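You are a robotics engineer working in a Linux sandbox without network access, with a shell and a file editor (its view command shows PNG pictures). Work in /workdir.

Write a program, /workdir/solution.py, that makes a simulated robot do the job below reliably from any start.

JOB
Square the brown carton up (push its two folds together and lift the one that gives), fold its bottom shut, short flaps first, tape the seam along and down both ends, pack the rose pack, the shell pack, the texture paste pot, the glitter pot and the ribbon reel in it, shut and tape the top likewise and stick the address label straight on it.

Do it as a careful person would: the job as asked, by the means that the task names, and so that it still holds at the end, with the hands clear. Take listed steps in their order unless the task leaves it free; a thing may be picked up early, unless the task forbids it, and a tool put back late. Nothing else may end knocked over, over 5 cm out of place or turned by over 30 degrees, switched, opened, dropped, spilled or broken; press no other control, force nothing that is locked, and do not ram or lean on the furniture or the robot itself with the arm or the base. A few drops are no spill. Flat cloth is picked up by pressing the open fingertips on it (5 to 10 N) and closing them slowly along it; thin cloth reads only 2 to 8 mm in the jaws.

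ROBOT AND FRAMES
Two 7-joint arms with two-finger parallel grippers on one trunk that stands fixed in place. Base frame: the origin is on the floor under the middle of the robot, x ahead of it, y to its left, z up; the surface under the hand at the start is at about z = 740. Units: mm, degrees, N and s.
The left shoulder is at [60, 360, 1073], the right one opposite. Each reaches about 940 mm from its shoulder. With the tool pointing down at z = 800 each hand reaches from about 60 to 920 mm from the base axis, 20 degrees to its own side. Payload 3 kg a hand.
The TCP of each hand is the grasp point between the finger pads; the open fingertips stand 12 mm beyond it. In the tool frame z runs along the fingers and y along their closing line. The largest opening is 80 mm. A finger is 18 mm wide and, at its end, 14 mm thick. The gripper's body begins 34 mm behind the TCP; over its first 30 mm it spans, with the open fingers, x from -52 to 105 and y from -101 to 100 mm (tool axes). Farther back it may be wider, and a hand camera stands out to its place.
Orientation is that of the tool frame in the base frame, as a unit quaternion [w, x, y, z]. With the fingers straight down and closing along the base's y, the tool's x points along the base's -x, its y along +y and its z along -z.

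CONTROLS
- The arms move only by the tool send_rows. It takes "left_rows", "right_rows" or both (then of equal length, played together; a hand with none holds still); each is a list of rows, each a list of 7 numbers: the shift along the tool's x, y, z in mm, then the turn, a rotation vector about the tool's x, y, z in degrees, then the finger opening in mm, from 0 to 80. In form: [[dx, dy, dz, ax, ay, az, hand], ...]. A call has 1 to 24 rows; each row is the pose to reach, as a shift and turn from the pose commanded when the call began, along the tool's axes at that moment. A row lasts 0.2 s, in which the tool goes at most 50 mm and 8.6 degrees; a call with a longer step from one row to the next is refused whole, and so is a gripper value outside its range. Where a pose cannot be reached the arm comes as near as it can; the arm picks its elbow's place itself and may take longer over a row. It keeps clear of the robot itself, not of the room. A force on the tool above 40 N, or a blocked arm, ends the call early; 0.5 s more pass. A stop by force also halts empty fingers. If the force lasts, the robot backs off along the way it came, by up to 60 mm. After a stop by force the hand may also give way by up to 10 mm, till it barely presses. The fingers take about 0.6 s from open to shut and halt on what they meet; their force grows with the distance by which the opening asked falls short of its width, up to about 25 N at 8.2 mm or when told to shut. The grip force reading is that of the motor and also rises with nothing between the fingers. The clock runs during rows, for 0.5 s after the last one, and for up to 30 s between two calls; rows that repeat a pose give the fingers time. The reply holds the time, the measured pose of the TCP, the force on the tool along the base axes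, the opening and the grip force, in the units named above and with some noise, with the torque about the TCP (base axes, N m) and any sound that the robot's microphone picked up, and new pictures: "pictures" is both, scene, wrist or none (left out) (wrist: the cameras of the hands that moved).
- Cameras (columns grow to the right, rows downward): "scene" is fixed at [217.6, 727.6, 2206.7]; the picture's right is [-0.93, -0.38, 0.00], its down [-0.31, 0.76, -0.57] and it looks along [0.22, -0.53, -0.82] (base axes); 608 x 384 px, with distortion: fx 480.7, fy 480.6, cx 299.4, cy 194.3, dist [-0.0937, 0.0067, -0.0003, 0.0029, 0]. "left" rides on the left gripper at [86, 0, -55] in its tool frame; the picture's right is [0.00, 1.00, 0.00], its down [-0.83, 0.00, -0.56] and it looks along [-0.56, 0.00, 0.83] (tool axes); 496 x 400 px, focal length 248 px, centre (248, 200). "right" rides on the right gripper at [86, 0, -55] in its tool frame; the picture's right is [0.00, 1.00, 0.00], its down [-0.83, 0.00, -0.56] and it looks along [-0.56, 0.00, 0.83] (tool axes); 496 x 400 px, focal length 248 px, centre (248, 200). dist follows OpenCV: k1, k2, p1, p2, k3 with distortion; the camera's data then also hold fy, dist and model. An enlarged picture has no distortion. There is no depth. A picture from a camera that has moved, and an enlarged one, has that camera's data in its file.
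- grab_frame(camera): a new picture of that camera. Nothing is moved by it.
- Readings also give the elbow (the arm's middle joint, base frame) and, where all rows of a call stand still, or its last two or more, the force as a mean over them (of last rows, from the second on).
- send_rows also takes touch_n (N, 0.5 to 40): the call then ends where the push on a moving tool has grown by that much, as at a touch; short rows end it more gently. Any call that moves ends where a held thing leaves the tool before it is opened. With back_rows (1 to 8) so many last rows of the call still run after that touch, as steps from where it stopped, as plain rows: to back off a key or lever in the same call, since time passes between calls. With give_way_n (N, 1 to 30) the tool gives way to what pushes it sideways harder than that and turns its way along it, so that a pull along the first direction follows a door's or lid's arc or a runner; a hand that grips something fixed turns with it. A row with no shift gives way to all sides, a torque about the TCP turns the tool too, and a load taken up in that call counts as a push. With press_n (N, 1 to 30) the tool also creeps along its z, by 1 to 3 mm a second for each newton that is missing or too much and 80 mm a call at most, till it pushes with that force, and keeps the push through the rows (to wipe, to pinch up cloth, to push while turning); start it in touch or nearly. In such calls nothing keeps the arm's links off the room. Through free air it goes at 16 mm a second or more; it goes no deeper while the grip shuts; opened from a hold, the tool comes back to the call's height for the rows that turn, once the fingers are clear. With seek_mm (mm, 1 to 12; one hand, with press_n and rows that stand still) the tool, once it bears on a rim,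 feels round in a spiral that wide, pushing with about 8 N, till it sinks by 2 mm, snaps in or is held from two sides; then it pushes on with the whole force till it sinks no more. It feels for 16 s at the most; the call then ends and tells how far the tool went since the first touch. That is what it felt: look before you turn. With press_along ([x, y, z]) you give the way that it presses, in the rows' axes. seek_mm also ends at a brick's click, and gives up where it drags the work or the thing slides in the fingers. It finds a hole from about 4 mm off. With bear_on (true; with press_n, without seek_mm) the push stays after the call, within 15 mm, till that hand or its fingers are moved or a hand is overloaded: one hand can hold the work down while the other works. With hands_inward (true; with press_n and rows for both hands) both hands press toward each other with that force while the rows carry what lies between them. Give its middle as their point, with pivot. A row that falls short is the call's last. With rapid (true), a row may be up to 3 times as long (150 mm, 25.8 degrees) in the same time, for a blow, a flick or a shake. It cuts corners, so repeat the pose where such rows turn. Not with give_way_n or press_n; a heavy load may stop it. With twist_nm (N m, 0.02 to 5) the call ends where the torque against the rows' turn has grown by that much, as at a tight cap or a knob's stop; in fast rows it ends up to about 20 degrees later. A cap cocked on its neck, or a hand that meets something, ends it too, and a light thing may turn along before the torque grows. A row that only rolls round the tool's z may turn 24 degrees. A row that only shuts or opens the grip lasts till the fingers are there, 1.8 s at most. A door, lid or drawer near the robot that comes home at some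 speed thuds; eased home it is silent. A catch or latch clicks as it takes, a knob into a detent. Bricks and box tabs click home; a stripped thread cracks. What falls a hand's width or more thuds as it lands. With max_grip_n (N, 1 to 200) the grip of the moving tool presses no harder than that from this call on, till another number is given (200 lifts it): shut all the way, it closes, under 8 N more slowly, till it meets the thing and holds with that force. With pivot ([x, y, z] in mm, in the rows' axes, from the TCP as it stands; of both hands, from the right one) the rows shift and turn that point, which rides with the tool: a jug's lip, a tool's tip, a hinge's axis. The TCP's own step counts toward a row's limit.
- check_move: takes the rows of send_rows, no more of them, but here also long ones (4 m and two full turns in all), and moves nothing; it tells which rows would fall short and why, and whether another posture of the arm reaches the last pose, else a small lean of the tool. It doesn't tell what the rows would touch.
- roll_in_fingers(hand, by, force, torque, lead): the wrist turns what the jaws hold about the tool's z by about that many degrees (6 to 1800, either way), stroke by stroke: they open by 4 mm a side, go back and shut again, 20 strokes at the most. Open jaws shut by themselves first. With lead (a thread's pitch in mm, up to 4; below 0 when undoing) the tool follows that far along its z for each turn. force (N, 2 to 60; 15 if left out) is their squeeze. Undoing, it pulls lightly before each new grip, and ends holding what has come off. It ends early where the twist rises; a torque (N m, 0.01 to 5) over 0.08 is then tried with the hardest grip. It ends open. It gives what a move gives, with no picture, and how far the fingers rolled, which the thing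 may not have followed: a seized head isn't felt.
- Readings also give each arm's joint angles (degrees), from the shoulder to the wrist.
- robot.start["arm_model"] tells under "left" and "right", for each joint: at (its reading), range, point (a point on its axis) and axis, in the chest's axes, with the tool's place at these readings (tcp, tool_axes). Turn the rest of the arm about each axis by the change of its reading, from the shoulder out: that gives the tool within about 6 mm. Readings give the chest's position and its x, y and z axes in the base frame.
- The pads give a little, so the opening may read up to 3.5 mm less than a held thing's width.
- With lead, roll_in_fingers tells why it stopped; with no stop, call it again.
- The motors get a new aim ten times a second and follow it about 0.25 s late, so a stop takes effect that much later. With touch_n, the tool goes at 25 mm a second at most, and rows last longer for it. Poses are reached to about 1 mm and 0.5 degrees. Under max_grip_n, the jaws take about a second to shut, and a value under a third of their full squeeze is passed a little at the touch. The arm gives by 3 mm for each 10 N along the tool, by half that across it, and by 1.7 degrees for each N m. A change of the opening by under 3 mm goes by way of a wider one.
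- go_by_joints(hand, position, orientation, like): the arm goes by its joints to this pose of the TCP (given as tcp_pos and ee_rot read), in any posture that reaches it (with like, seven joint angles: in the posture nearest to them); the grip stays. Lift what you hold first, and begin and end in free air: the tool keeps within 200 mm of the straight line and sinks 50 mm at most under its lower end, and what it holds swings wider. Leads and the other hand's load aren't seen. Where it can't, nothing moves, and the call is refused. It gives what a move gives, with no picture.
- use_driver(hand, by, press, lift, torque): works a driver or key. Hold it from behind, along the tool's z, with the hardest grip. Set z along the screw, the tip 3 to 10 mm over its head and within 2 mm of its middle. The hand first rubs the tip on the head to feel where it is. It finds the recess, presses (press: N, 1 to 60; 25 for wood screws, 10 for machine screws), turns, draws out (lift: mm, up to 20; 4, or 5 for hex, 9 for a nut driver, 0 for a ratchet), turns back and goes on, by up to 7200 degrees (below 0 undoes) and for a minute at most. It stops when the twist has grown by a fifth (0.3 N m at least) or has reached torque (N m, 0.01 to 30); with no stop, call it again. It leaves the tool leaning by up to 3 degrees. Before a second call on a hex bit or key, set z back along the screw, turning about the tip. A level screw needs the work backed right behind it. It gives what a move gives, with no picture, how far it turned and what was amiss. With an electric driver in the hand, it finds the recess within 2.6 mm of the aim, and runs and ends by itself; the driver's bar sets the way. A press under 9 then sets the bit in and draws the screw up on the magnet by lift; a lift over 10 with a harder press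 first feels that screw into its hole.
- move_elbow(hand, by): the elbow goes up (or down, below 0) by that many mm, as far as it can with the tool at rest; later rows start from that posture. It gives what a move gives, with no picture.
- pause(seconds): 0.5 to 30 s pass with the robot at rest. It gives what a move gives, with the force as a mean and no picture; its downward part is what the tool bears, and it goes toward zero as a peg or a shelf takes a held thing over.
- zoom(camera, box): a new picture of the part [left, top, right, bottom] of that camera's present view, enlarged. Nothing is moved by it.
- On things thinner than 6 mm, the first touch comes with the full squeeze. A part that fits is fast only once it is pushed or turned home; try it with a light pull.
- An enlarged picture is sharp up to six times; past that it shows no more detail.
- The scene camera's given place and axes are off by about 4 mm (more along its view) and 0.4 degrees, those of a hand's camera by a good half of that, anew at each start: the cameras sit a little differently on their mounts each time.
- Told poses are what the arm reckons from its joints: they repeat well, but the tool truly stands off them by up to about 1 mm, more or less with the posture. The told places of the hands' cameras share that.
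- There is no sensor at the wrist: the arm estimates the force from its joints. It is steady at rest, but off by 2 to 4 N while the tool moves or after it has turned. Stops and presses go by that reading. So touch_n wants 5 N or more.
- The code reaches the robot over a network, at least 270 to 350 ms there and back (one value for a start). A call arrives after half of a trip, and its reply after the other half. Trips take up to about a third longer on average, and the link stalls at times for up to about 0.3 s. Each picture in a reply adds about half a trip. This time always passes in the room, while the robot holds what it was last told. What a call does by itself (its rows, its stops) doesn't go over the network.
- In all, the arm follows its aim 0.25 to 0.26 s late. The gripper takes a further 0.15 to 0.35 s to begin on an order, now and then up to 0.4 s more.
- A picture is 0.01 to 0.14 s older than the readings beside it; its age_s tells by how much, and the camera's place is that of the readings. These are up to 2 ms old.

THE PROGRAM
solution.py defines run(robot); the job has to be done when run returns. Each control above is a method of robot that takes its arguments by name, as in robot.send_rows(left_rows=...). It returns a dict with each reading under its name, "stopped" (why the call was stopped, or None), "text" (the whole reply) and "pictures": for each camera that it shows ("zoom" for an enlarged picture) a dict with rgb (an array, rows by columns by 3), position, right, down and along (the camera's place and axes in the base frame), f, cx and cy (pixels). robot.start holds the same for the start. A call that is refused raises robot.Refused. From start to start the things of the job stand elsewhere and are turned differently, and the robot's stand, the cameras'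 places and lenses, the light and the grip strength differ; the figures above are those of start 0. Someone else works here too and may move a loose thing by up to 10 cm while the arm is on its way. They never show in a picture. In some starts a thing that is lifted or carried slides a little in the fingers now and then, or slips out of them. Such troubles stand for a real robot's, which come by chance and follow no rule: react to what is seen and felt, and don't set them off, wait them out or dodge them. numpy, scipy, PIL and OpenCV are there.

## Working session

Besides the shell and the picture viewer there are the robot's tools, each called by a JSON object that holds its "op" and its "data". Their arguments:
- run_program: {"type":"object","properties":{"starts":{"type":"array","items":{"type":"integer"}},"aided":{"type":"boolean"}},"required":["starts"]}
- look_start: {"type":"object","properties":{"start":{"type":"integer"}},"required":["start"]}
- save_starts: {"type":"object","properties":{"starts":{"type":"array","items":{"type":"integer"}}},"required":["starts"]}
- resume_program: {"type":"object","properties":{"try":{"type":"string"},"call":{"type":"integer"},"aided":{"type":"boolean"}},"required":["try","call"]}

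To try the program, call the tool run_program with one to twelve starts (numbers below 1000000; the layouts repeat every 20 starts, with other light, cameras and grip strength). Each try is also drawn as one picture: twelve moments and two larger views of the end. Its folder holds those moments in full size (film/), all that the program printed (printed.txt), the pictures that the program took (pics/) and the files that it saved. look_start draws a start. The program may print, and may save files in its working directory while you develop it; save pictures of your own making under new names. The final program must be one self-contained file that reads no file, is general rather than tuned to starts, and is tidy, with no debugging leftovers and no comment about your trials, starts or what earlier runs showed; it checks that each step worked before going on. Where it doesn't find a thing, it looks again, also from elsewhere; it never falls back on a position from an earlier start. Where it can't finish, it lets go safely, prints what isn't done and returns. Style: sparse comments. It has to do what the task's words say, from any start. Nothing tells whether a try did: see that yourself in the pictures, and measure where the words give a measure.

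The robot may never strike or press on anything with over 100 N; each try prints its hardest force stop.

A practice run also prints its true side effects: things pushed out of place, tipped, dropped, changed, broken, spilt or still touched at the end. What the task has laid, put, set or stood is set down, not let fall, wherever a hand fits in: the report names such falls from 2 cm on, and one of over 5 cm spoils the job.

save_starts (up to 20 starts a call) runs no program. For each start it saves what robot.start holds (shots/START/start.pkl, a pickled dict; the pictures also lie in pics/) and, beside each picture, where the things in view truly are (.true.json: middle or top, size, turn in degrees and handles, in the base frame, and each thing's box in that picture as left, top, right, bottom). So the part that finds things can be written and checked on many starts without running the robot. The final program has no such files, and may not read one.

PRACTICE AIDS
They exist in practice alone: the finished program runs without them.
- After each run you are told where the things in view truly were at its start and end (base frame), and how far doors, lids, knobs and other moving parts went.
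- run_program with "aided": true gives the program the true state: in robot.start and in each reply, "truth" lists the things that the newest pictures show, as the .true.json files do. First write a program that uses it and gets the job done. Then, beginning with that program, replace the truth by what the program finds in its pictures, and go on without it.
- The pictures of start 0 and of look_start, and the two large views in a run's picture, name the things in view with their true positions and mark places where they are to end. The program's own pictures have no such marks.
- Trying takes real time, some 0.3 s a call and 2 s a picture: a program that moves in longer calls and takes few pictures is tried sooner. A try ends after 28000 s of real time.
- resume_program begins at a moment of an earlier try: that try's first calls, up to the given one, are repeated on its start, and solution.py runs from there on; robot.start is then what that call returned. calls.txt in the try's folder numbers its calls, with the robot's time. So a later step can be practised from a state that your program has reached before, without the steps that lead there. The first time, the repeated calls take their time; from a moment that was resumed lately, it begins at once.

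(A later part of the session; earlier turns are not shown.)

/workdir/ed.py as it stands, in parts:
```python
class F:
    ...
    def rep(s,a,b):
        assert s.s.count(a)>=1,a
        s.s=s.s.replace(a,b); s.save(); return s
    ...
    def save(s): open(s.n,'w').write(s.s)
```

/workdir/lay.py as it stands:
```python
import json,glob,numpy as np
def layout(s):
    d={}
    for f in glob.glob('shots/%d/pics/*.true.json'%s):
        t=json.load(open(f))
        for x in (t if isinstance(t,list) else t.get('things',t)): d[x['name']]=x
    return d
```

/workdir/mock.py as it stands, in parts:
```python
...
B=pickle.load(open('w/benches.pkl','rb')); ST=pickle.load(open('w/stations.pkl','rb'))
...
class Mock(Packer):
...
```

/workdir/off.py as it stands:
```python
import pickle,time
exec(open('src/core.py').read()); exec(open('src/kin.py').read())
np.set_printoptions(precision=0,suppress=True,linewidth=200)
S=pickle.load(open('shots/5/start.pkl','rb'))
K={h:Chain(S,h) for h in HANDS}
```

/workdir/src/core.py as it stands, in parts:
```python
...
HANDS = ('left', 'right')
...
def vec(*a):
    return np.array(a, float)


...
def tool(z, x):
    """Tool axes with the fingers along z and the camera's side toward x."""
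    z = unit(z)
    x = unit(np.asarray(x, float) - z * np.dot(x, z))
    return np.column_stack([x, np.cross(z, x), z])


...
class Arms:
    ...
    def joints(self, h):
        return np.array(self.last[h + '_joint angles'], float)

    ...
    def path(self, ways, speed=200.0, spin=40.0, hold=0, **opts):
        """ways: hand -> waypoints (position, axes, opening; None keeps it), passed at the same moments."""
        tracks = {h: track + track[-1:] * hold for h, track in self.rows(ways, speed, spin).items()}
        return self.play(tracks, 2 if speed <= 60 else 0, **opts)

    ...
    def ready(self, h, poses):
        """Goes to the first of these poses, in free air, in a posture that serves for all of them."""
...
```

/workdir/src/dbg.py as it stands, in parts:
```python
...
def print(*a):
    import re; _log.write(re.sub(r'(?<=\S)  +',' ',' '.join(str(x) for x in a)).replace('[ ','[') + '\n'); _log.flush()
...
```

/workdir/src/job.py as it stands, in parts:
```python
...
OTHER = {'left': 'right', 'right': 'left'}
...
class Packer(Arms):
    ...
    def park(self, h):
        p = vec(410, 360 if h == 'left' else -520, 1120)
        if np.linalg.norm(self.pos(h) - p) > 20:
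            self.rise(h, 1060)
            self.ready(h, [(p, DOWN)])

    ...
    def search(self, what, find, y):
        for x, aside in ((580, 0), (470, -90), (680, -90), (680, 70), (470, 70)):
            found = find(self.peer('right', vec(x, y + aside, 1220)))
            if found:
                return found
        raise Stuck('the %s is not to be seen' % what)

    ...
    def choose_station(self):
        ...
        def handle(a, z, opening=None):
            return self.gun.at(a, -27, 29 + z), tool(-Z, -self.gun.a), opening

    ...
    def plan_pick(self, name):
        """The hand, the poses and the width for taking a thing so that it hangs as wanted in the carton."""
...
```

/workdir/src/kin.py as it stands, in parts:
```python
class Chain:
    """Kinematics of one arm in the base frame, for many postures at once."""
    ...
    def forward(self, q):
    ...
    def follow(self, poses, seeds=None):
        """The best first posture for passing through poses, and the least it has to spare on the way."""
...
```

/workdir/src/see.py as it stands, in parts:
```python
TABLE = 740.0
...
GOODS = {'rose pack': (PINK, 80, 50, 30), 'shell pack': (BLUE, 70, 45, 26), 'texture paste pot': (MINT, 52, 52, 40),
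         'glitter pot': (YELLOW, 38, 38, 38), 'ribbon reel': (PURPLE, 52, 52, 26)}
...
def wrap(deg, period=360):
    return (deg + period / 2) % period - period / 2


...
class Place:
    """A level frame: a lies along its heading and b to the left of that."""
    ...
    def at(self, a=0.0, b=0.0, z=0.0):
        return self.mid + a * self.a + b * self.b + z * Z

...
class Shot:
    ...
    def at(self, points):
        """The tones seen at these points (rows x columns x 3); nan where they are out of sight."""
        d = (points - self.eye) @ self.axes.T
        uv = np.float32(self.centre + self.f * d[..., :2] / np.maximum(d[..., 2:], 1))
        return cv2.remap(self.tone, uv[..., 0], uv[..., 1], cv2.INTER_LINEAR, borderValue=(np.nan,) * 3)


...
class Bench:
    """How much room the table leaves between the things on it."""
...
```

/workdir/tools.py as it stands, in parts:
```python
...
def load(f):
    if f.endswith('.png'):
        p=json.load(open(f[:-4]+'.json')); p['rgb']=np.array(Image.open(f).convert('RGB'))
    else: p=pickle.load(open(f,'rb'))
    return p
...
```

```bash
cd /workdir && ls runs | tail -14; cat lg.sh; ./lg.sh 080_start219 98 108; ./lg.sh 080_start235 116 134
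```

```text
076_start214
077_start214
078_start228
079_start211
079_start214
079_start215
079_start216
079_start217
079_start218
080_start219
080_start222
080_start224
080_start235
080_start237
#!/bin/bash
# usage: lg.sh run from to   (call numbers)
cd /workdir; awk -v a=$2 -v b=$3 '/^  \. /{n=$2} n>=a&&n<=b' runs/$1/log.txt | sed 's/##.*//; s/^  \. //; s/np.float64//g; s/\(\.[0-9]\)[0-9]*/\1/g; s/ t[0-9]* [a-z_]*\/[a-z_]*\// /' | cut -c1-170
98 take_gun:983 | r [529 -587 769] F[0 -1 -1] w22.1 
99 take_gun:986 | r [530 -587 1068] F[-2 1 -6] w21.9 
100 roll_tape:1036 | r [726 -208 1137] F[1 0 -10] w21.9 
101 roll_tape:1036 | r [725 -209 1137] F[1 -1 -10] w21.9 
  p13 right tape/use_gun/roll_tape
    moved teal tape gun [544. -564. 769.] -> [742. -206. 1108.] 145.0 91 [954.0, 1262.0]
    in hand ((0.6), (-0.8)) (array([-28.9, 16.9, -0.4]), 91) grip 37.0
103 roll:1033 | r [715 -190 1025] F[1 -1 -10] w21.9 
   note: the right upper arm leant on something, up to 6 N
104 roll:1033 | r [691 -194 1074] F[8 1 -10] w22.3 heard: rip
   note: the right upper arm leant on something, up to 9 N
105 roll:1033 | r [592 -213 1099] F[2 -1 -9] w21.9 
106 roll_tape:1058 | r [592 -214 1090] F[0 1 -3] w21.9 heard: rip
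107 roll:1033 | r [553 -220 1089] F[1 1 4] w21.9 heard: rip
108 roll_tape:1063 | l [546 -161 937] F[0 1 1] w60.0 
116 roll_tape:1036 | r [693 -258 1142] F[3 3 -3] w21.9 
117 roll_tape:1036 | r [714 -233 1138] F[3 3 -4] w21.9 
  p15 right tape/use_gun/roll_tape
    moved teal tape gun [501. -636. 769.] -> [731. -230. 1110.] 108.0 90 [956.0, 1264.0]
    in hand ((-0.0), (-1.4)) (array([-28. , 17.5, 0. ]), 90) grip 40.9
119 roll:1033 | r [702 -215 1025] F[3 3 -4] w21.9 
120 roll:1033 | r [679 -221 1074] F[10 4 -4] w22.1 heard: rip
121 roll:1033 | r [579 -239 1099] F[2 1 -4] w21.9 
122 roll_tape:1058 | r [579 -238 1089] F[0 0 -1] w21.9 heard: rip
123 roll:1033 | r [541 -246 1088] F[1 0 8] w21.9 heard: rip
124 roll_tape:1063 | l [534 -188 936] F[-1 -1 -1] w60.0 
125 bear:153 | l [534 -189 928] F[-3 0 14] w60.0 
126 roll:1033 | r [325 -289 1053] F[-1 0 -4] w21.9 heard: rip, rip, rip
127 roll:1033 | r [296 -294 1022] F[5 -1 -1] w25.4 
   note: the right upper arm leant on something, up to 9 N
128 roll:1033 | r [312 -291 979] F[-1 -2 -4] w25.3 
   note: the right upper arm leant on something, up to 8 N
129 roll:1033 | r [350 -284 1153] F[1 -1 -4] w24.5 heard: snap
130 t316 tape/use_gun:1017 | l [526 -148 1058] F[-1 1 0] w60.0 
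131 ready:171 | l [409 360 1116] F[2 0 0] w60.0 
132 t325 tape/use_gun:1019 | r [561 -421 1100] F[-1 -2 -5] w22.1 
133 ready:171 | r [478 -658 1062] F[-1 -3 -4] w22.1 
134 put_back:959 | r [480 -657 796] F[-2 -2 -1] w21.9 
```

```bash
cd /workdir && awk '/^  \. /{n=$2} n>=99&&n<=105' runs/080_start219/log.txt | grep '##' | sed 's/np.float64//g' | cut -c1-220; echo; awk '/^  \. /{n=$2} n>=116&&n<=129' runs/080_start235/log.txt | grep '##' | cut -c1-220; echo; awk '/^  \. /{n=$2} n>=90&&n<=129' runs/080_start237/log.txt | grep 'roll:' | cut -c1-220; cat src/spy.py; grep -h -c "leant" runs/07[5-9]*/log.txt runs/080*/log.txt | tr '\n' ' '; grep -l leant runs/*/log.txt
```

```text
  . 99 t246 tape/use_gun/take_gun:986 | r [530 -587 1068] F[-2 1 -6] w21.9 ## r[-114 -33 79 122 34 70 -67]535
  . 100 t252 tape/use_gun/roll_tape:1036 | r [726 -208 1137] F[1 0 -10] w21.9 ## r[-152 -47 128 82 112 126 64]434
  . 101 t253 tape/use_gun/roll_tape:1036 | r [725 -209 1137] F[1 -1 -10] w21.9 ## r[-152 -47 128 82 112 126 64]434
  . 103 t256 use_gun/roll_tape/roll:1033 | r [715 -190 1025] F[1 -1 -10] w21.9 ## r[-152 -53 134 86 109 123 53]339
  . 104 t259 use_gun/roll_tape/roll:1033 | r [691 -194 1074] F[8 1 -10] w22.3 heard: rip## r[-146 -47 126 93 109 126 52]387
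  . 105 t263 use_gun/roll_tape/roll:1033 | r [592 -213 1099] F[2 -1 -9] w21.9 ## r[-131 -34 113 115 97 128 16]421

  . 116 t277 tape/use_gun/roll_tape:1036 | r [693 -258 1142] F[3 3 -3] w21.9 ## r[-48 41 51 90 56 90 58]438
  . 117 t279 tape/use_gun/roll_tape:1036 | r [714 -233 1138] F[3 3 -4] w21.9 ## r[-43 44 49 85 56 88 67]432
  . 119 t282 use_gun/roll_tape/roll:1033 | r [702 -215 1025] F[3 3 -4] w21.9 ## r[-40 52 47 90 52 84 58]331
  . 120 t285 use_gun/roll_tape/roll:1033 | r [679 -221 1074] F[10 4 -4] w22.1 heard: rip## r[-45 44 50 96 55 84 56]380
  . 121 t289 use_gun/roll_tape/roll:1033 | r [579 -239 1099] F[2 1 -4] w21.9 ## r[-64 27 60 118 61 89 22]413
  . 122 t291 tape/use_gun/roll_tape:1058 | r [579 -238 1089] F[0 0 -1] w21.9 heard: rip## r[-63 28 59 118 60 88 20]403
  . 123 t293 use_gun/roll_tape/roll:1033 | r [541 -246 1088] F[1 0 8] w21.9 heard: rip## r[-68 22 61 125 62 92 16]407
  . 124 t296 tape/use_gun/roll_tape:1063 | l [534 -188 936] F[-1 -1 -1] w60.0 ## l[-2 48 52 108 -38 10 -15]298
  . 125 t299 use_gun/roll_tape/bear:153 | l [534 -189 928] F[-3 0 14] w60.0 ## l[-1 49 50 108 -38 8 -15]288
  . 126 t304 use_gun/roll_tape/roll:1033 | r [325 -289 1053] F[-1 0 -4] w21.9 heard: rip, rip, rip## r[-81 -20 53 156 61 124 -31]396
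  . 127 t307 use_gun/roll_tape/roll:1033 | r [296 -294 1022] F[5 -1 -1] w25.4 ## r[-81 -16 52 160 56 118 -44]367
  . 128 t310 use_gun/roll_tape/roll:1033 | r [312 -291 979] F[-1 -2 -4] w25.3 ## r[-82 0 54 158 54 104 -44]324
  . 129 t314 use_gun/roll_tape/roll:1033 | r [350 -284 1153] F[1 -1 -4] w24.5 heard: snap## r[-78 -32 45 150 69 139 5]487

  . 110 t270 use_gun/roll_tape/roll:1033 | r [710 -170 1025] F[-2 -3 -1] w21.8 ## r[-36 53 48 88 52 80 59]332
  . 111 t273 use_gun/roll_tape/roll:1033 | r [683 -176 1074] F[3 -3 -4] w23.0 heard: rip## r[-42 44 51 96 56 80 58]380
  . 112 t277 use_gun/roll_tape/roll:1033 | r [588 -194 1100] F[0 -3 -3] w21.8 ## r[-60 30 62 117 62 83 23]414
  . 114 t281 use_gun/roll_tape/roll:1033 | r [549 -201 1089] F[2 1 4] w22.1 heard: rip## r[-66 24 65 124 64 86 18]408
  . 117 t292 use_gun/roll_tape/roll:1033 | r [335 -246 1054] F[0 0 -5] w21.8 heard: rip, rip, rip## r[-78 -25 57 158 70 125 -29]393
  . 118 t295 use_gun/roll_tape/roll:1033 | r [300 -252 1017] F[1 0 -5] w21.8 ## r[-79 -21 58 163 64 119 -47]360
  . 119 t299 use_gun/roll_tape/roll:1033 | r [316 -249 975] F[-3 0 -5] w23.5 heard: rip, rip## r[-83 -1 63 160 61 102 -46]317
  . 120 t303 use_gun/roll_tape/roll:1033 | r [358 -241 1152] F[-1 0 -6] w23.5 heard: snap## r[-73 -37 47 152 78 138 9]481

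import traceback
NAMES='survey slide square stand fold1 tape1 flip spread rose shell paste glitter reel lift fold2 tape2 label'.split()
_gih=gun_in_hand
def gun_in_hand(shot,p,R):
    r=_gih(shot,p,R); x=T(Spy.me.rep,'teal tape gun'); print('    in hand',r,x and (R.T@(x['centre']-p),x['tilt']),'grip',Spy.me.last['right_grip_force']); return r
class Link:
    def __init__(s,robot):
        s.r=robot; s.Refused=robot.Refused; s.start=dict(robot.start); s.n=0
        if 'arm_model' not in s.start: s.start.update(ARM0)
    def __getattr__(s,k):
        def f(**a):
            r=getattr(s.r,k)(**a); s.n+=1
            if k in('send_rows','go_by_joints','move_elbow'):
                st=[x for x in traceback.extract_stack()[:-1] if x.name not in('play','path','move','steps','run','<module>','_run_code','_run_module_as_main')]
                t='%d t%.0f %s'%(s.n,r['time'],'/'.join(x.name for x in st[-3:])+':%d'%st[-1].lineno if st else '')+(' JUMP' if k!='send_rows' else '')
                u=''
                for h in HANDS:
                    if h+'_rows' in a or a.get('hand')==h:
                        t+=' | %s %s F%s w%.1f'%(h[0],np.round(r[h+'_tcp_pos']).astype(int),np.round(r.get(h+'_mean force',r[h+'_force'])).astype(int),r[h+'_grip_width'])
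                        q=np.array(r[h+'_joint angles']); w=Spy.me.chain[h].forward(q[None])[2][0,4,2]-TABLE; u+=' %s%s%d%s'%(h[0],q.round().astype(int),w,' LOW'*int(w<150))
                t+=' ##'+u
                print('  .',t.replace(' ##',' '+' '.join(l for l in r['text'].split('\n') if l.startswith('heard'))+'##')); note(r)
            return r
        return f
class Spy(Packer):
    count=0
    def __init__(self,robot):
        super().__init__(Link(robot)); self.where={}; Spy.me=self
    def picture(self,h):
        self.rep=self.robot.grab_frame(camera=h); p=self.rep['pictures'][h]; self.count+=1
        st=[x.name for x in traceback.extract_stack()[:-1] if x.name not in('steps','run','<module>','_run_code','_run_module_as_main','shot','peer')]
        pickle.dump(dict(p,truth=self.rep.get('truth'),lens=self.lens[h],wood=self.wood[h],opening=self.width(h),hand=h,step=self.step,by=st,poses={k:self.pose(k) for k in HANDS},near=getattr(self,'box',None) and self.box.__dict__),open('p%02d.pkl'%self.count,'wb'))
        print('  p%d'%self.count,h,'/'.join(st))
        for x in self.rep.get('truth') or []:
            if x['name'] in list(GOODS)+[LABEL,'teal tape gun','order board','label feeder','carton leaflet']:
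                c=np.array(x['centre']); o=self.where.get(x['name'])
                if o is not None and np.linalg.norm(c-o)>4: print('    moved',x['name'],o,'->',c,x['yaw'],x['tilt'],x['foot_top_z'])
                self.where[x['name']]=c
        return p
    def see_flat(self):
        r=super().see_flat(); tell(self.rep,'flat',r); return r
    def see_box(self,*a,**k):
        r=super().see_box(*a,**k); tell(self.rep,'f%.2f'%r.fit,r); return r
    def spy(self,tag,name=None):
        r=zoomat(self,'right',self.box.at(0,33,115),150,name) if name else self.robot.grab_frame(camera='left')
        x=T(r,LABEL)
        if x: print('   ',tag,x['centre'],x['yaw'],x['tilt'],x['foot_top_z'])
    def mark(self,name):
        print('==',name,'t=%.1f'%self.last['time'])
        d={k:(('P',v.mid.tolist(),float(v.deg),float(v.skew)) if isinstance(v,Place) else v) for k,v in self.__dict__.items() if k in ('lens','wood','box','gun','packed','station','grip')}
        d['things']={k:(v.mid.tolist(),float(v.deg)) for k,v in self.things.items()}
        d['front']=self.bench.front
        pickle.dump(d,open('st_%s.pkl'%name,'wb'))
    def restore(self,b):
        d=pickle.loads(b); self.bench=Bench.__new__(Bench); self.bench.front=d.pop('front')
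        self.things={k:Place(m,g,m[2]) for k,(m,g) in d.pop('things',{}).items()}
        for k,v in d.items(): setattr(self,k,Place(v[1],v[2],v[1][2]) if isinstance(v,tuple) else v)
        self.box.skew=d['box'][3]; self.step='x'
def steps(A,a='survey',b='label'):
    for name,(_,f,*k) in list(zip(NAMES,A.steps()))[NAMES.index(a):NAMES.index(b)+1]:
        A.step=name
        try: f(*k)
        except Exception as e:
            print('FAILED',name,repr(e),'/'.join('%s:%d'%(x.name,x.lineno) for x in traceback.extract_tb(e.__traceback__)[1:]))
            for c in ('scene','left','right'): tell(snap(A,c,'f0'+c))
            return False
        A.mark(name)
    return True
0 0 0 0 0 0 0 0 0 0 2 0 0 6 0 runs/025_start5/log.txt
runs/062_start115/log.txt
runs/068_start208/log.txt
runs/080_start219/log.txt
runs/080_start235/log.txt
```

```bash
cd /workdir && cat mock.py; cat w/full.py; cat sum.sh; ls runs/080_start219 | head -20; python3 - <<E
import pickle
S=pickle.load(open('shots/0/start.pkl','rb'))
import pprint
pprint.pprint(S['arm_model']['right'],width=200)
E
```

```text
import sys,traceback
exec(open('off.py').read()); exec(open('src/see.py').read()); exec(open('src/job.py').read())
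from lay import layout
B=pickle.load(open('w/benches.pkl','rb')); ST=pickle.load(open('w/stations.pkl','rb'))
LIM=5
class Rb:
    start=S
    class Refused(Exception): pass
class Mock(Packer):
    def __init__(s):
        super().__init__(Rb); s.last=dict(S,stopped=None,text='heard: rip snap'); s.low={}; s.jumps=[]; s.rowsn=0
    def put(s,h,p,R,q):
        s.last[h+'_tcp_pos']=p; s.last[h+'_ee_rot']=quat(R); s.last[h+'_joint angles']=q; s.aim[h]=(p,R)
    def who(s):
        st=[x for x in traceback.extract_stack() if x.name not in('who','play','path','move','jump','ready','<module>','go','roll','both','rise')]
        return '/'.join(x.name for x in st[-2:])+':%d'%st[-1].lineno
    def play(s,tracks,jolts=0,**o):
        for h,t in tracks.items():
            q=s.joints(h)[None]; p0,R0=s.pose(h)
            for i,(p,R,g) in enumerate(t):
                if i<len(t)-1 and np.linalg.norm(p-p0)<50 and np.linalg.norm(R-R0)<.3: continue
                p0,R0=p,R; q,sp=s.chain[h].inverse(p,R,q,7)
                if sp[0]<LIM: k=h[0]+' '+s.who()+' j%d'%(np.argmin(np.r_[np.minimum(q[0]-s.chain[h].lo,s.chain[h].hi-q[0]),(q[0,3]-28)/2])+1); s.low[k]=min(s.low.get(k,99),round(sp[0]))
            s.put(h,p,R,q[0]); s.grip[h]=g; s.last[h+'_grip_width']=max(g,22) if 'gun' in s.who() else g
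        return o.get('touch_n',99)<10
    def jump(s,h,p,R,like):
        s.jumps.append('%s %s %.0f'%(h[0],s.who(),np.abs(like-s.joints(h)).max())); s.put(h,p,R,like)
        sp=s.chain[h].inverse(p,R,like[None],3)[1][0]
        if sp<5: s.low[h[0]+' J '+s.who()]=round(sp)
    def shot(s,h): return None
    def find(s,name): return s.things[name]
find_box=lambda shot,near,*a: near
gun_in_hand=lambda *a:(0,0)
is_taped=lambda *a: True
def go(n):
    global find_gun,find_flat,find_label
    A=Mock(); b=A.bench=Bench.__new__(Bench); b.__dict__=B[n]
    G=pickle.load(open('w/guns.pkl','rb'))[n]; A.gun=Place(*G[0],TABLE); A.box=Place(*G[1],TABLE)
    find_gun=lambda *a:A.gun
    A.things={k:Place(v[0],wrap(v[1],180),v[0][2]) for k,v in ST[n]['tops'].items() if v}
    A.station=A.choose_station(); A.box=A.choose_bed()
    it=iter([A.things.get(LABEL),None]); find_label=lambda shot,near,w: next(it,Place(near,A.box.deg,near[2]))
    A.park('left'); A.peer('right',A.box.at(z=400))
    for name,f,*a in A.steps()[2:]:
        if name.startswith('pack') or f==A.label and LABEL not in A.things: continue
        f(*a)
    A.clear_hands()
    print(n,A.station.mid[:2],A.low,len(A.jumps))
    return A
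def run(robot):
    A=Spy(robot)
    if steps(A): A.clear_hands()
#!/bin/bash
# usage: sum.sh n  (last n runs)
cd /workdir; for d in $(ls runs | tail -$1); do echo "## $d $(grep '^==' runs/$d/log.txt | tail -1)"; grep -B1 "note:" runs/$d/log.txt | grep -v '^--' | sed 's/##.*//' | cut -c1-150; grep "FAILED\|in hand" runs/$d/log.txt | sed 's/np.float64//g; s/\(\.[0-9]\)[0-9]*/\1/g' | cut -c1-200; done
calls.txt
f0left.pkl
f0left.png
f0right.pkl
f0right.png
f0scene.pkl
f0scene.png
film
film.png
log.txt
p01.pkl
p02.pkl
p03.pkl
p04.pkl
p05.pkl
p06.pkl
p07.pkl
p08.pkl
p09.pkl
p10.pkl
{'at': [-0.96, -22.02, 0.01, 143.01, 0.01, 59.07, -0.92],
 'axis': [[0.0, 0.0, 1.0], [0.0167, 0.9999, 0.0], [-0.3749, 0.0063, 0.927], [0.0166, 0.9999, 0.0], [0.8572, -0.0143, -0.5148], [0.0167, 0.9999, 0.0001], [-0.0009, 0.0002, -1.0]],
 'point': [[60.0, -360.0, 0.0], [60.0, -360.0, 0.0], [-58.5, -358.0, 292.9], [18.0, -359.3, 323.9], [389.6, -365.5, 196.9], [389.6, -365.5, 196.9], [477.5, -366.9, 89.8]],
 'range': [[-164.0, 164.0], [-99.0, 99.0], [-164.0, 164.0], [6.0, 174.0], [-164.0, 164.0], [-33.0, 179.0], [-209.0, 119.0]],
 'slides': [False, False, False, False, False, False, False],
 'tcp': [477.4, -366.9, -10.2],
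 'tool_axes': [[-1.0, 0.0007, 0.0009], [0.0007, 1.0, 0.0002], [-0.0009, 0.0002, -1.0]]}
```

```bash
cd /workdir && python3 - <<'E'
import re,glob,os
for d in sorted(glob.glob('runs/06[6-9]*')+glob.glob('runs/07*')+glob.glob('runs/08*')):
    f=d+'/log.txt'
    if not os.path.exists(f): continue
    L=[l for l in open(f) if l.startswith('  . ') and ' r[' in l]
    out=[]
    for i,l in enumerate(L):
        if 'roll_tape' in l and 'take_gun' in L[i-1]:
            j=lambda s: re.search(r'##.* r(\[[^\]]*\])',s).group(1)
            k=[m for m in range(i,min(i+30,len(L))) if 'rip' in L[m]]
            out.append(j(L[i-1])+'>'+(j(L[k[0]]) if k else ''))
    if out: print(d[5:],' | '.join(out))
E
```

```text
074_start212 [-17 16 -3 98 0 66 -48]>[-8 33 8 93 79 96 52] | [-17 16 -4 97 1 67 -48]>[-8 42 8 89 76 98 47]
074_start213 [-54 23 45 96 -17 69 -14]>[-38 45 49 93 58 78 57] | [-12 18 -4 95 2 68 -25]>[-6 42 6 88 76 99 46]
074_start228 [-15 3 -10 115 1 62 -39]>[-7 33 1 92 77 101 51] | [-16 4 -10 114 0 62 -39]>[-10 41 4 90 73 105 45]
074_start229 [-58 7 46 113 -6 63 -10]>[-40 43 50 97 59 80 56] | [-8 6 -6 111 0 63 -16]>[-4 39 2 94 78 101 45]
079_start211 [-56 24 42 93 -17 70 -30]>[-37 45 48 92 57 79 58] | [-16 20 -7 92 2 69 -33]>[-5 41 4 90 77 98 46]
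079_start214 [-67 -4 47 122 3 61 -18]>[-40 45 51 96 57 79 56] | [-12 -2 -7 121 0 61 -16]>[-5 39 5 93 76 98 45]
079_start215 [-59 -5 24 125 2 60 -42]>[-44 41 39 93 59 93 55]
079_start216 [-58 18 40 100 -13 67 -5]>[-38 43 47 95 60 80 56] | [-15 16 -9 98 3 66 -15]>[-6 39 5 94 77 100 45]
079_start217 [-67 4 46 116 -3 62 -27]>[-42 43 50 97 58 80 56]
079_start218 [-21 44 -4 53 3 83 -45]>[-12 43 4 78 79 101 57] | [-23 45 -1 51 1 84 -44]>[-15 49 8 77 73 100 52]
080_start219 [-114 -33 79 122 34 70 -67]>[-146 -47 126 93 109 126 52]
080_start222 [-60 7 43 112 -6 63 -15]>[-40 43 48 96 59 80 56] | [-11 6 -8 111 1 63 -19]>[-6 39 4 94 76 101 45]
080_start224 [-54 26 44 91 -18 71 -33]>[-39 43 49 96 58 78 57] | [-14 21 -4 90 1 69 -44]>[-5 39 4 93 77 98 46]
080_start235 [-71 -6 35 125 4 61 -44]>[-45 44 50 96 55 84 56] | [-61 -5 26 124 2 61 -42]>[-40 40 42 96 60 88 54] | [-48 -5 14 124 1 61 -41]>[-31 36 31 96 66 92 52]
080_start237 [-68 4 46 115 -3 62 -27]>[-42 44 51 96 56 80 58] | [-14 3 -9 115 0 62 -30]>[-5 40 3 91 75 103 46]
```

```bash
cd /workdir && for r in 025_start5 062_start115 068_start208; do grep -B1 leant runs/$r/log.txt | cut -c1-200 | head -4; done; grep ' r\[' runs/080_start219/log.txt | sed 's/|.*##//' | awk 'NR%3==0' | head -30 | cut -c1-120
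```

```text
 t=292 | l p[507.4 -227.5 928.1] F[-2.3 4.6 10.1] w60.6 q[0 55 55 103 -50 14 -7] | r p[299.3 -313.7 1062.6] F[2. 3.2 -0.5] w21.9 q[-27 -17 -9 161 52 113 -20]
   note: the right upper arm leant on something, up to 10 N
corner p [247.2 -321.8 1003.4] F [5.45, -0.57, 2.04] M [-0.87, 0.57, -0.22] w 23.1 29.7
   note: the right upper arm leant on something, up to 5 N
  . 126 t296 use_gun/roll_tape/roll:931 | r [277 -265 984] F[3 -2 -4] w23.5
   note: the right upper arm leant on something, up to 9 N
  . 150 t384 turn_over/tip_over/both:774 | l [531 -115 822] F[-5 4 0] w49.7 | r [571 -288 816] F[1 0 -2] w50.0
   note: the left forearm leant on something, up to 42 N
  . 7 t13 see_flat/peer/ready:171  r[18 6 -1 111 7 86 15]537
  . 11 t19 slide_flat:787  r[22 22 -2 148 2 10 31]231
  . 14 t26 see_flat/peer/rise:683  r[5 -19 6 142 3 58 -3]521
  . 19 t37 square/pry:811  l[34 38 11 116 -12 26 -38]227 r[-8 21 4 147 40 17 -42]241
  . 24 t47 square/pry:816  l[33 39 10 116 -12 25 -38]217 r[-2 15 3 150 35 18 -32]269
  . 27 t55 square/pry:816  l[14 42 27 124 -6 6 -52]191 r[2 -2 4 152 24 30 -15]356
  . 30 t60 square/pry:822  r[4 -2 6 152 23 30 -9]362
  . 34 t75 square/pry:826  r[6 -3 7 151 24 31 -6]368
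  . 39 t87 see_sleeve/peer/ready:171  r[6 8 12 110 6 85 17]528
  . 44 t106 stand_up/tip_over/both:857  l[30 26 7 134 140 54 -38]245 r[-9 18 -4 151 95 71 -37]245
  . 47 t114 stand_up/tip_over/both:857  l[21 33 7 115 82 68 83]274 r[-8 26 -4 124 55 89 72]284
  . 52 t129 carry/ready/jump:157 JUMP  r[-42 -57 62 145 50 77 79]504
  . 55 t138 stand_up/carry:904  r[-92 -10 99 133 13 46 -15]435
  . 58 t144 see_box/peer/ready:171  r[-120 -31 115 82 26 109 -4]621
  . 62 t153 fold:924  r[-123 -24 130 109 21 57 -100]458
  . 65 t160 see_box/peer/rise:683  r[-112 -6 123 116 6 61 -90]526
  . 69 t171 fold:923  r[-106 38 120 148 -38 59 -56]467
  . 72 t179 fold:926  r[-100 32 117 137 -32 63 -61]509
  . 76 t189 fold/ready:171  r[-93 30 90 115 14 75 -106]528
  . 87 t219 fold:947  r[-89 31 92 126 16 61 -104]474
  . 91 t229 use_gun/take_gun/ready:171  r[-101 -16 71 129 18 58 -56]506
  . 95 t236 tape/use_gun/take_gun:979  r[-149 -48 127 128 66 40 -87]235
  . 98 t242 tape/use_gun/take_gun:983  r[-149 -49 128 126 66 41 -84]235
  . 101 t253 tape/use_gun/roll_tape:1036  r[-152 -47 128 82 112 126 64]434
  . 105 t263 use_gun/roll_tape/roll:1033  r[-131 -34 113 115 97 128 16]421
  . 110 t279 use_gun/roll_tape/roll:1033  r[-88 -30 64 157 70 130 -32]395
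  . 113 t290 use_gun/roll_tape/roll:1033  r[-82 -40 52 151 77 143 6]484
  . 118 t306 tape/use_gun/put_back:959  r[-138 -56 115 127 73 52 -87]261
  . 121 t313 tape/use_gun/put_back:963  r[-120 -46 83 124 49 71 -76]486
  . 125 t320 <genexpr>/see_tape/ready:171  r[-58 -69 61 145 49 96 -39]518
```

```bash
cd /workdir && cat off.py | head -20; python3 - <<'E'
import re,glob,os
exec(open('off.py').read())
C=Chain(S,'right')
def gap(q):
    p,R,pts,ax=C.forward(q[None]); p=p[0];R=R[0];pts=pts[0];ax=ax[0]
    e=p+125*R[:,0]
    d=e-pts[1]; al=d@ax[1]; rad=np.linalg.norm(d-al*ax[1])
    cyl=np.hypot(max(abs(al)-130,0),max(rad-55,0))+min(max(abs(al)-130,rad-55),0)
    t=np.clip(d@ax[2],0,316); cap=np.linalg.norm(d-t*ax[2])-55
    return round(cyl),round(cap),e.round(),round(np.hypot(*d[:2])),q[:4]
for d in sorted(glob.glob('runs/06[2-9]*')+glob.glob('runs/07*')+glob.glob('runs/08*')):
    f=d+'/log.txt'
    if not os.path.exists(f): continue
    L=[l for l in open(f) if l.startswith('  . ') and ' r[' in l and 'roll_tape/roll' in l]
    if not L: continue
    g=[gap(np.array(re.search(r'##.* r\[([^\]]*)\]',s).group(1).split(),float)) for s in L]
    print(d[5:],min(g,key=lambda a:min(a[:2])))
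print(gap(np.array([-27,-17,-9,161,52,113,-20.])))
E
python3 - <<'E'
exec(open('mock.py').read())
for n in range(20):
    A=Mock(); b=A.bench=Bench.__new__(Bench); b.__dict__=B[n]
    A.things={k:Place(v[0],wrap(v[1],180),v[0][2]) for k,v in ST[n]['tops'].items() if v}
    s=A.choose_station(); e=s.at(-365); print(n,s.mid[:2].round(),round(s.deg),round(b.front),e[:2].round(),round(np.hypot(e[0]-60,e[1]+360)))
E
```

```text
import pickle,time
exec(open('src/core.py').read()); exec(open('src/kin.py').read())
np.set_printoptions(precision=0,suppress=True,linewidth=200)
S=pickle.load(open('shots/5/start.pkl','rb'))
K={h:Chain(S,h) for h in HANDS}
074_start212 (45, 122, array([ 197., -248., 1081.]), 177, array([-18., -14.,   0., 166.]))
074_start213 (50, 133, array([ 208., -241., 1079.]), 190, array([-71., -22.,  55., 164.]))
074_start228 (58, 99, array([ 200., -297., 1082.]), 154, array([-19., -13., -10., 163.]))
074_start229 (23, 108, array([ 186., -255., 1065.]), 164, array([-71., -21.,  53., 165.]))
079_start211 (43, 124, array([ 206., -254., 1079.]), 180, array([-70., -21.,  52., 163.]))
079_start214 (31, 114, array([ 195., -255., 1081.]), 171, array([-74., -23.,  56., 164.]))
079_start215 (360, 393, array([ 538., -317., 1210.]), 480, array([-57.,  26.,  45., 111.]))
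079_start216 (37, 119, array([ 193., -245., 1079.]), 176, array([-67., -21.,  51., 165.]))
079_start217 (17, 99, array([ 190., -274., 1076.]), 156, array([-76., -21.,  53., 164.]))
079_start218 (99, 143, array([ 243., -319., 1008.]), 187, array([-29.,   9.,   2., 152.]))
080_start219 (23, 98, array([ 199., -284., 1078.]), 158, array([-90., -26.,  66., 161.]))
080_start222 (33, 113, array([ 198., -264., 1078.]), 168, array([-69., -20.,  48., 164.]))
080_start224 (36, 122, array([ 193., -243., 1064.]), 177, array([-70., -21.,  53., 166.]))
080_start235 (0, 82, array([ 188., -310., 1086.]), 137, array([-51., -12.,  21., 162.]))
080_start237 (13, 98, array([ 188., -274., 1071.]), 154, array([-79., -21.,  58., 163.]))
(80, 107, array([ 206., -327., 1145.]), 149, array([-27., -17.,  -9., 161.]))
0 [ 559. -280.] 12 447 [ 203. -359.] 143
1 [ 550. -192.] 13 397 [ 194. -274.] 159
2 [ 550. -208.] 13 397 [ 194. -290.] 151
3 [ 571. -304.] 12 449 [ 214. -379.] 155
4 [ 559. -192.] 12 447 [ 203. -271.] 168
5 [ 550. -192.] 13 351 [ 194. -274.] 159
6 [ 611. -288.] 10 499 [ 251. -348.] 191
7 [ 550. -192.] 13 345 [ 194. -274.] 159
8 [ 550. -248.] 13 315 [ 194. -330.] 138
9 [ 550. -192.] 13 397 [ 194. -274.] 159
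10 [ 550. -272.] 13 401 [ 194. -354.] 134
11 [ 561. -192.] 12 449 [ 204. -270.] 170
12 [ 561. -192.] 12 449 [ 204. -270.] 170
13 [ 559. -192.] 12 447 [ 203. -271.] 168
14 [ 550. -200.] 13 345 [ 194. -282.] 155
15 [ 540. -320.] 13 295 [ 184. -402.] 131
16 [ 550. -192.] 13 401 [ 194. -274.] 159
17 [ 550. -216.] 13 397 [ 194. -298.] 148
18 [ 611. -272.] 10 499 [ 251. -332.] 193
19 [ 550. -192.] 13 297 [ 194. -274.] 159
```

```bash
cd /workdir && grep -n "class Bench" -A48 src/see.py
```

```text
335:class Bench:
336-    """How much room the table leaves between the things on it."""
337-
338-    def __init__(self, shots, front, flat):
339-        self.front = front
340-        plans = [Plan(shot, TABLE, step=4.0) for shot in shots]
341-        self.low, points = plans[0].low, plans[0].points
342-        free = (np.abs((points - flat.mid) @ flat.a) < 180) & (np.abs((points - flat.mid) @ flat.b) < 130)
343-        free |= points[..., 0] < front + 8
344-        board = False
345-        for plan in plans:
346-            light, red, blue = cv2.blur(plan.tone, (3, 3)).transpose(2, 0, 1)
347-            board |= (red + blue < -0.02) & (red - blue < -0.05) & (np.hypot(red, blue) < 0.2)
348-            free |= plan.seen & (np.hypot(red, blue) < 0.14) & (light > -0.8)
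349-        taken = cv2.morphologyEx(np.uint8(~free), cv2.MORPH_OPEN, disc(2))
350-        taken |= cv2.morphologyEx(np.uint8(~free | board), cv2.MORPH_OPEN, disc(2)) & cv2.dilate(taken, disc(6))
351-        self.room = 4 * cv2.distanceTransform(1 - taken, cv2.DIST_L2, 5)
352-
353-    def spots(self, margin, nearest):
354-        return np.array([(x, y) for x in np.arange(max(self.front + margin, nearest), 700, 10) for y in range(-440, -120, 8)])
355-
356-    def clear(self, mids, deg, points):
357-        """For each middle, the least distance to a thing from these points about it."""
358-        at = np.reshape(mids, (-1, 1, 2)) + np.array(points) @ turn(Z, deg)[:2, :2].T
359-        i, j = np.clip(np.int32((at - self.low) / 4 + 0.5), 0, np.array(self.room.shape[::-1]) - 1).transpose(2, 0, 1)
360-        return self.room[j, i].min(axis=1)
361-
362-
363-def field(a0, a1, b0, b1):
364-    return [(a, b) for a in np.linspace(a0, a1, int((a1 - a0) / 25) + 2) for b in np.linspace(b0, b1, int((b1 - b0) / 25) + 2)]
```

View /workdir/runs/080_start235/f0scene.png

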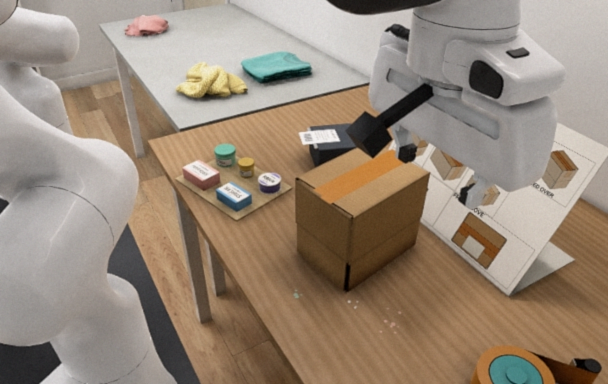

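```bash
cd /workdir && cat packmock.py; cat ed.py; python3 - <<'E'
exec(open('mock.py').read())
for n in range(20):
    A=Mock(); b=A.bench=Bench.__new__(Bench); b.__dict__=B[n]
    A.things={k:Place(v[0],wrap(v[1],180),v[0][2]) for k,v in ST[n]['tops'].items() if v}
    A.box=A.choose_station(); o=[]
    for name in GOODS:
        if name not in A.things: continue
        h,poses,w=A.plan_pick(name); o.append('%s%s(l%d r%d)'%(h[0].upper(),A.things[name].mid[:2].round().astype(int),*[A.chain[k].follow(poses)[1] for k in HANDS])); del A.things[name]
    print(n,' '.join(o))
E
```

```text
exec(open('mock.py').read())
def prep(n):
    A=Mock(); b=A.bench=Bench.__new__(Bench); b.__dict__=B[n]
    A.things={k:Place(v[0],wrap(v[1],180),v[0][2]) for k,v in ST[n]['tops'].items() if v}
    A.box=A.station=A.choose_station(); return A
class F:
    def __init__(s,n): s.n='/workdir/src/%s.py'%n; s.s=open(s.n).read()
    def rep(s,a,b):
        assert s.s.count(a)>=1,a
        s.s=s.s.replace(a,b); s.save(); return s
    def cut(s,a,b,new):
        i=s.s.index(a); j=s.s.index(b,i+1) if b else len(s.s)
        s.s=s.s[:i]+new+s.s[j:]; s.save(); return s
    def add(s,new): s.s+=new; s.save(); return s
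    def save(s): open(s.n,'w').write(s.s)
0 R[578 125](l-4 r19) R[556   7](l-35 r19) R[670 128](l-8 r9) R[651  52](l-106 r25) R[641 -28](l-2 r13)
1 R[598  86](l-13 r11) L[610 206](l19 r-142) R[506  74](l14 r30) R[511 152](l23 r24) R[517 233](l-73 r16)
2 R[524 190](l20 r25) L[493  74](l16 r16) L[617 186](l17 r-4) R[597 110](l-71 r26) R[578  34](l22 r25)
3 R[669 -11](l-44 r23) R[633 103](l-41 r25) R[590 -60](l-69 r13) R[563  16](l-34 r23) R[538  91](l-18 r21)
4 L[567 289](l22 r10) L[560 169](l18 r14) L[659 303](l19 r-135) L[654 224](l22 r-39) L[649 146](l23 r12)
5 R[540 110](l3 r18) L[537 230](l19 r-185) L[450  85](l20 r-20) R[446 164](l23 r25) R[442 244](l8 r28)
6 R[687 -33](l-22 r16) R[701  87](l-62 r9) R[594 -44](l-50 r11) R[602  36](l-81 r25) R[609 115](l-20 r20)
7 L[437 238](l23 r19) L[444 118](l19 r18) L[526 264](l20 r-40) L[532 186](l23 r15) R[538 108](l3 r22)
8 R[500  27](l12 r25) R[537 141](l4 r12) R[408  34](l5 r36) R[430 110](l12 r28) R[452 187](l-105 r19)
9 L[527 379](l23 r0) L[520 258](l19 r4) L[619 393](l20 r-175) L[614 314](l23 r-127) L[610 235](l17 r-26)
10 R[472 110](l2 r18) R[474 -11](l-7 r34) R[563 129](l-5 r17) R[563  50](l-72 r21) R[563 -29](l-67 r24)
11 L[527 223](l22 r16) L[520 104](l17 r10) L[618 239](l18 r-71) L[616 160](l21 r-28) R[612  82](l22 r28)
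12 R[556 224](l22 r25) L[524 109](l17 r15) L[650 221](l18 r-55) L[629 144](l22 r-77) R[610  68](l23 r29)
13 R[625 144](l1 r9) L[614 264](l18 r-159) L[537 114](l19 r-29) L[527 192](l22 r14) L[518 273](l22 r8)
14 R[506 276](l22 r22) L[522 395](l18 r-153) L[414 267](l9 r-92) L[422 344](l11 r-14) L[430 425](l9 r-94)
15 R[356 129](l-12 r14) R[389  14](l-32 r31) R[438 172](l-29 r23) R[460  96](l-12 r32) R[480  20](l-9 r18)
16 R[546 136](l23 r26) L[598 244](l19 r-129) R[456 156](l13 r24) L[488 226](l18 r15) L[522 301](l23 r-169)
17 R[468 168](l19 r20) R[466  48](l14 r28) L[559 185](l16 r-80) L[558 107](l19 r-7) R[558  26](l21 r27)
18 R[645   4](l-22 r19) R[654 124](l-53 r8) R[554 -12](l-47 r34) R[557  68](l-14 r27) R[561 148](l-12 r29)
19 L[496 225](l23 r1) L[470 343](l18 r-149) R[413 184](l13 r23) R[393 260](l9 r19) R[373 339](l0 r21)
```

```bash
cd /workdir && python3 - <<'E'
from ed import F
F('core').rep('''    def ready(self, h, poses):
        """Goes to the first of these poses, in free air, in a posture that serves for all of them."""''','''    def ready(self, h, poses, sway=65):
        """Goes to the first of these poses, in free air, in a posture that serves for all, the elbow within sway of its best."""''').rep(
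'''        if spare < np.clip(best - 2, 0, 20 if high else 10):''','''        if spare < np.clip(best - 2, 0, 20 if high else 10) or high and abs(self.joints(h)[2]) > abs(q[2]) + sway:''')
F('job').rep("self.ready('right', [handle(-73, 270), handle(-73, 0)])","self.ready('right', [handle(-73, 290), handle(-73, 0)], sway=12)").rep(
'''    def park(self, h):
        p = vec(410, 360 if h == 'left' else -520, 1120)
''','''    def park(self, h, clear_of=0):
        p = vec(410, max(360, clear_of + 290) if h == 'left' else -520, 1120)
''').rep('''        p, R = poses[2]
        self.park(OTHER[h])''','''        p, R = poses[2]
        self.park(OTHER[h], p[1])''').rep('''            options.append((cost - 4 * min(room, 6) - 0.1 * min(room, 20), p, R, width))
        for _, p, R, width in sorted(options, key=lambda o: o[0]):''','''            cost -= 4 * min(room, 6) + 0.1 * min(room, 20)
            for extra, hands in ((0, HANDS[:1]), (3, HANDS[1:])) if top.mid[1] > 200 else ((0, HANDS),):
                options.append((cost + extra, hands, p, R, width))
        for _, hands, p, R, width in sorted(options, key=lambda o: o[0]):''').rep("follow(poses)[1], h) for h in HANDS)","follow(poses)[1], h) for h in hands)")
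E
python3 - <<'E'
exec(open('mock.py').read())
for n in range(20):
    A=Mock(); b=A.bench=Bench.__new__(Bench); b.__dict__=B[n]
    A.things={k:Place(v[0],wrap(v[1],180),v[0][2]) for k,v in ST[n]['tops'].items() if v}
    A.box=A.choose_station(); o=[]
    G=pickle.load(open('w/guns.pkl','rb'))[n]; g=Place(*G[0],TABLE)
    for name in GOODS:
        if name not in A.things: continue
        h,poses,w=A.plan_pick(name)
        if A.things[name].mid[1]>200: o.append('%s%s(l%d r%d)'%(h[0].upper(),A.things[name].mid[:2].round().astype(int),*[A.chain[k].follow(poses)[1] for k in HANDS]))
        del A.things[name]
    print(n,A.chain['right'].follow([(g.at(-73,-27,29+z),tool(-Z,-g.a)) for z in (290,0)])[0],' '.join(o))
E
python3 - <<'E'
from PIL import Image
import glob
W=Image.new('RGB',(4*400,5*252))
for n in range(20):
    f=glob.glob('/workdir/shots/%d/pics/*scene.png'%n)
    if f: W.paste(Image.open(f[0]).resize((400,252)),(n%4*400,n//4*252))
W.save('/workdir/w/scenes.png')
E
```

```text
0 [-22.  39.  -3.  64.   2.  77. -42.] 
1 [-19.   8.  -7. 111.   1.  62. -42.] L[610 206](l19 r-142) L[517 233](l24 r18)
2 [-14.   2.  -6. 118.   0.  60. -21.] 
3 [-26.  46.  -3.  52.   2.  82. -48.] 
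4 [-16.  17.  -3.  98.   1.  65. -46.] L[567 289](l22 r10) L[659 303](l19 r-135) L[654 224](l22 r-39)
5 [-20.   5. -10. 114.   1.  61. -22.] L[537 230](l19 r-185) L[442 244](l8 r28)
6 [-22.  27.  -4.  82.   2.  71. -37.] 
7 [-19.  -1. -10. 122.  -0.  59. -41.] L[437 238](l23 r19) L[526 264](l20 r-40)
8 [-18.   0.  -9. 120.   0.  60. -41.] 
9 [-10.   2.  -4. 118.   0.  60. -14.] L[527 379](l23 r0) L[520 258](l19 r4) L[619 393](l20 r-175) L[614 314](l23 r-127) L[610 235](l17 r-26)
10 [-18.   4.  -8. 115.   1.  61. -25.] 
11 [-26.  16.   4.  99.  -1.  65. -40.] L[527 223](l22 r16) L[618 239](l18 r-71)
12 [-22.  14.   2. 102.  -0.  64. -48.] L[556 224](l22 r25) L[650 221](l18 r-55)
13 [-13.  14.  -3. 102.   1.  64. -26.] L[614 264](l18 r-159) L[518 273](l22 r8)
14 [-18.  -5.  -1. 127.  -0.  59. -17.] L[506 276](l22 r22) L[522 395](l18 r-153) L[414 267](l9 r-92) L[422 344](l11 r-14) L[430 425](l9 r-94)
15 [-28.  -7.  -8. 128.  -1.  58. -42.] 
16 [-21.  12.  -3. 105.   1.  63. -16.] L[598 244](l19 r-129) L[488 226](l18 r15) L[522 301](l23 r-169)
17 [-16.  -0.  -8. 121.  -0.  60. -30.] 
18 [-23.  42.  -2.  58.   1.  80. -50.] 
19 [-19.  -5.  -8. 127.  -1.  59. -44.] L[496 225](l23 r1) L[470 343](l18 r-149) L[393 260](l9 r19) L[373 339](l12 r-34)
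```

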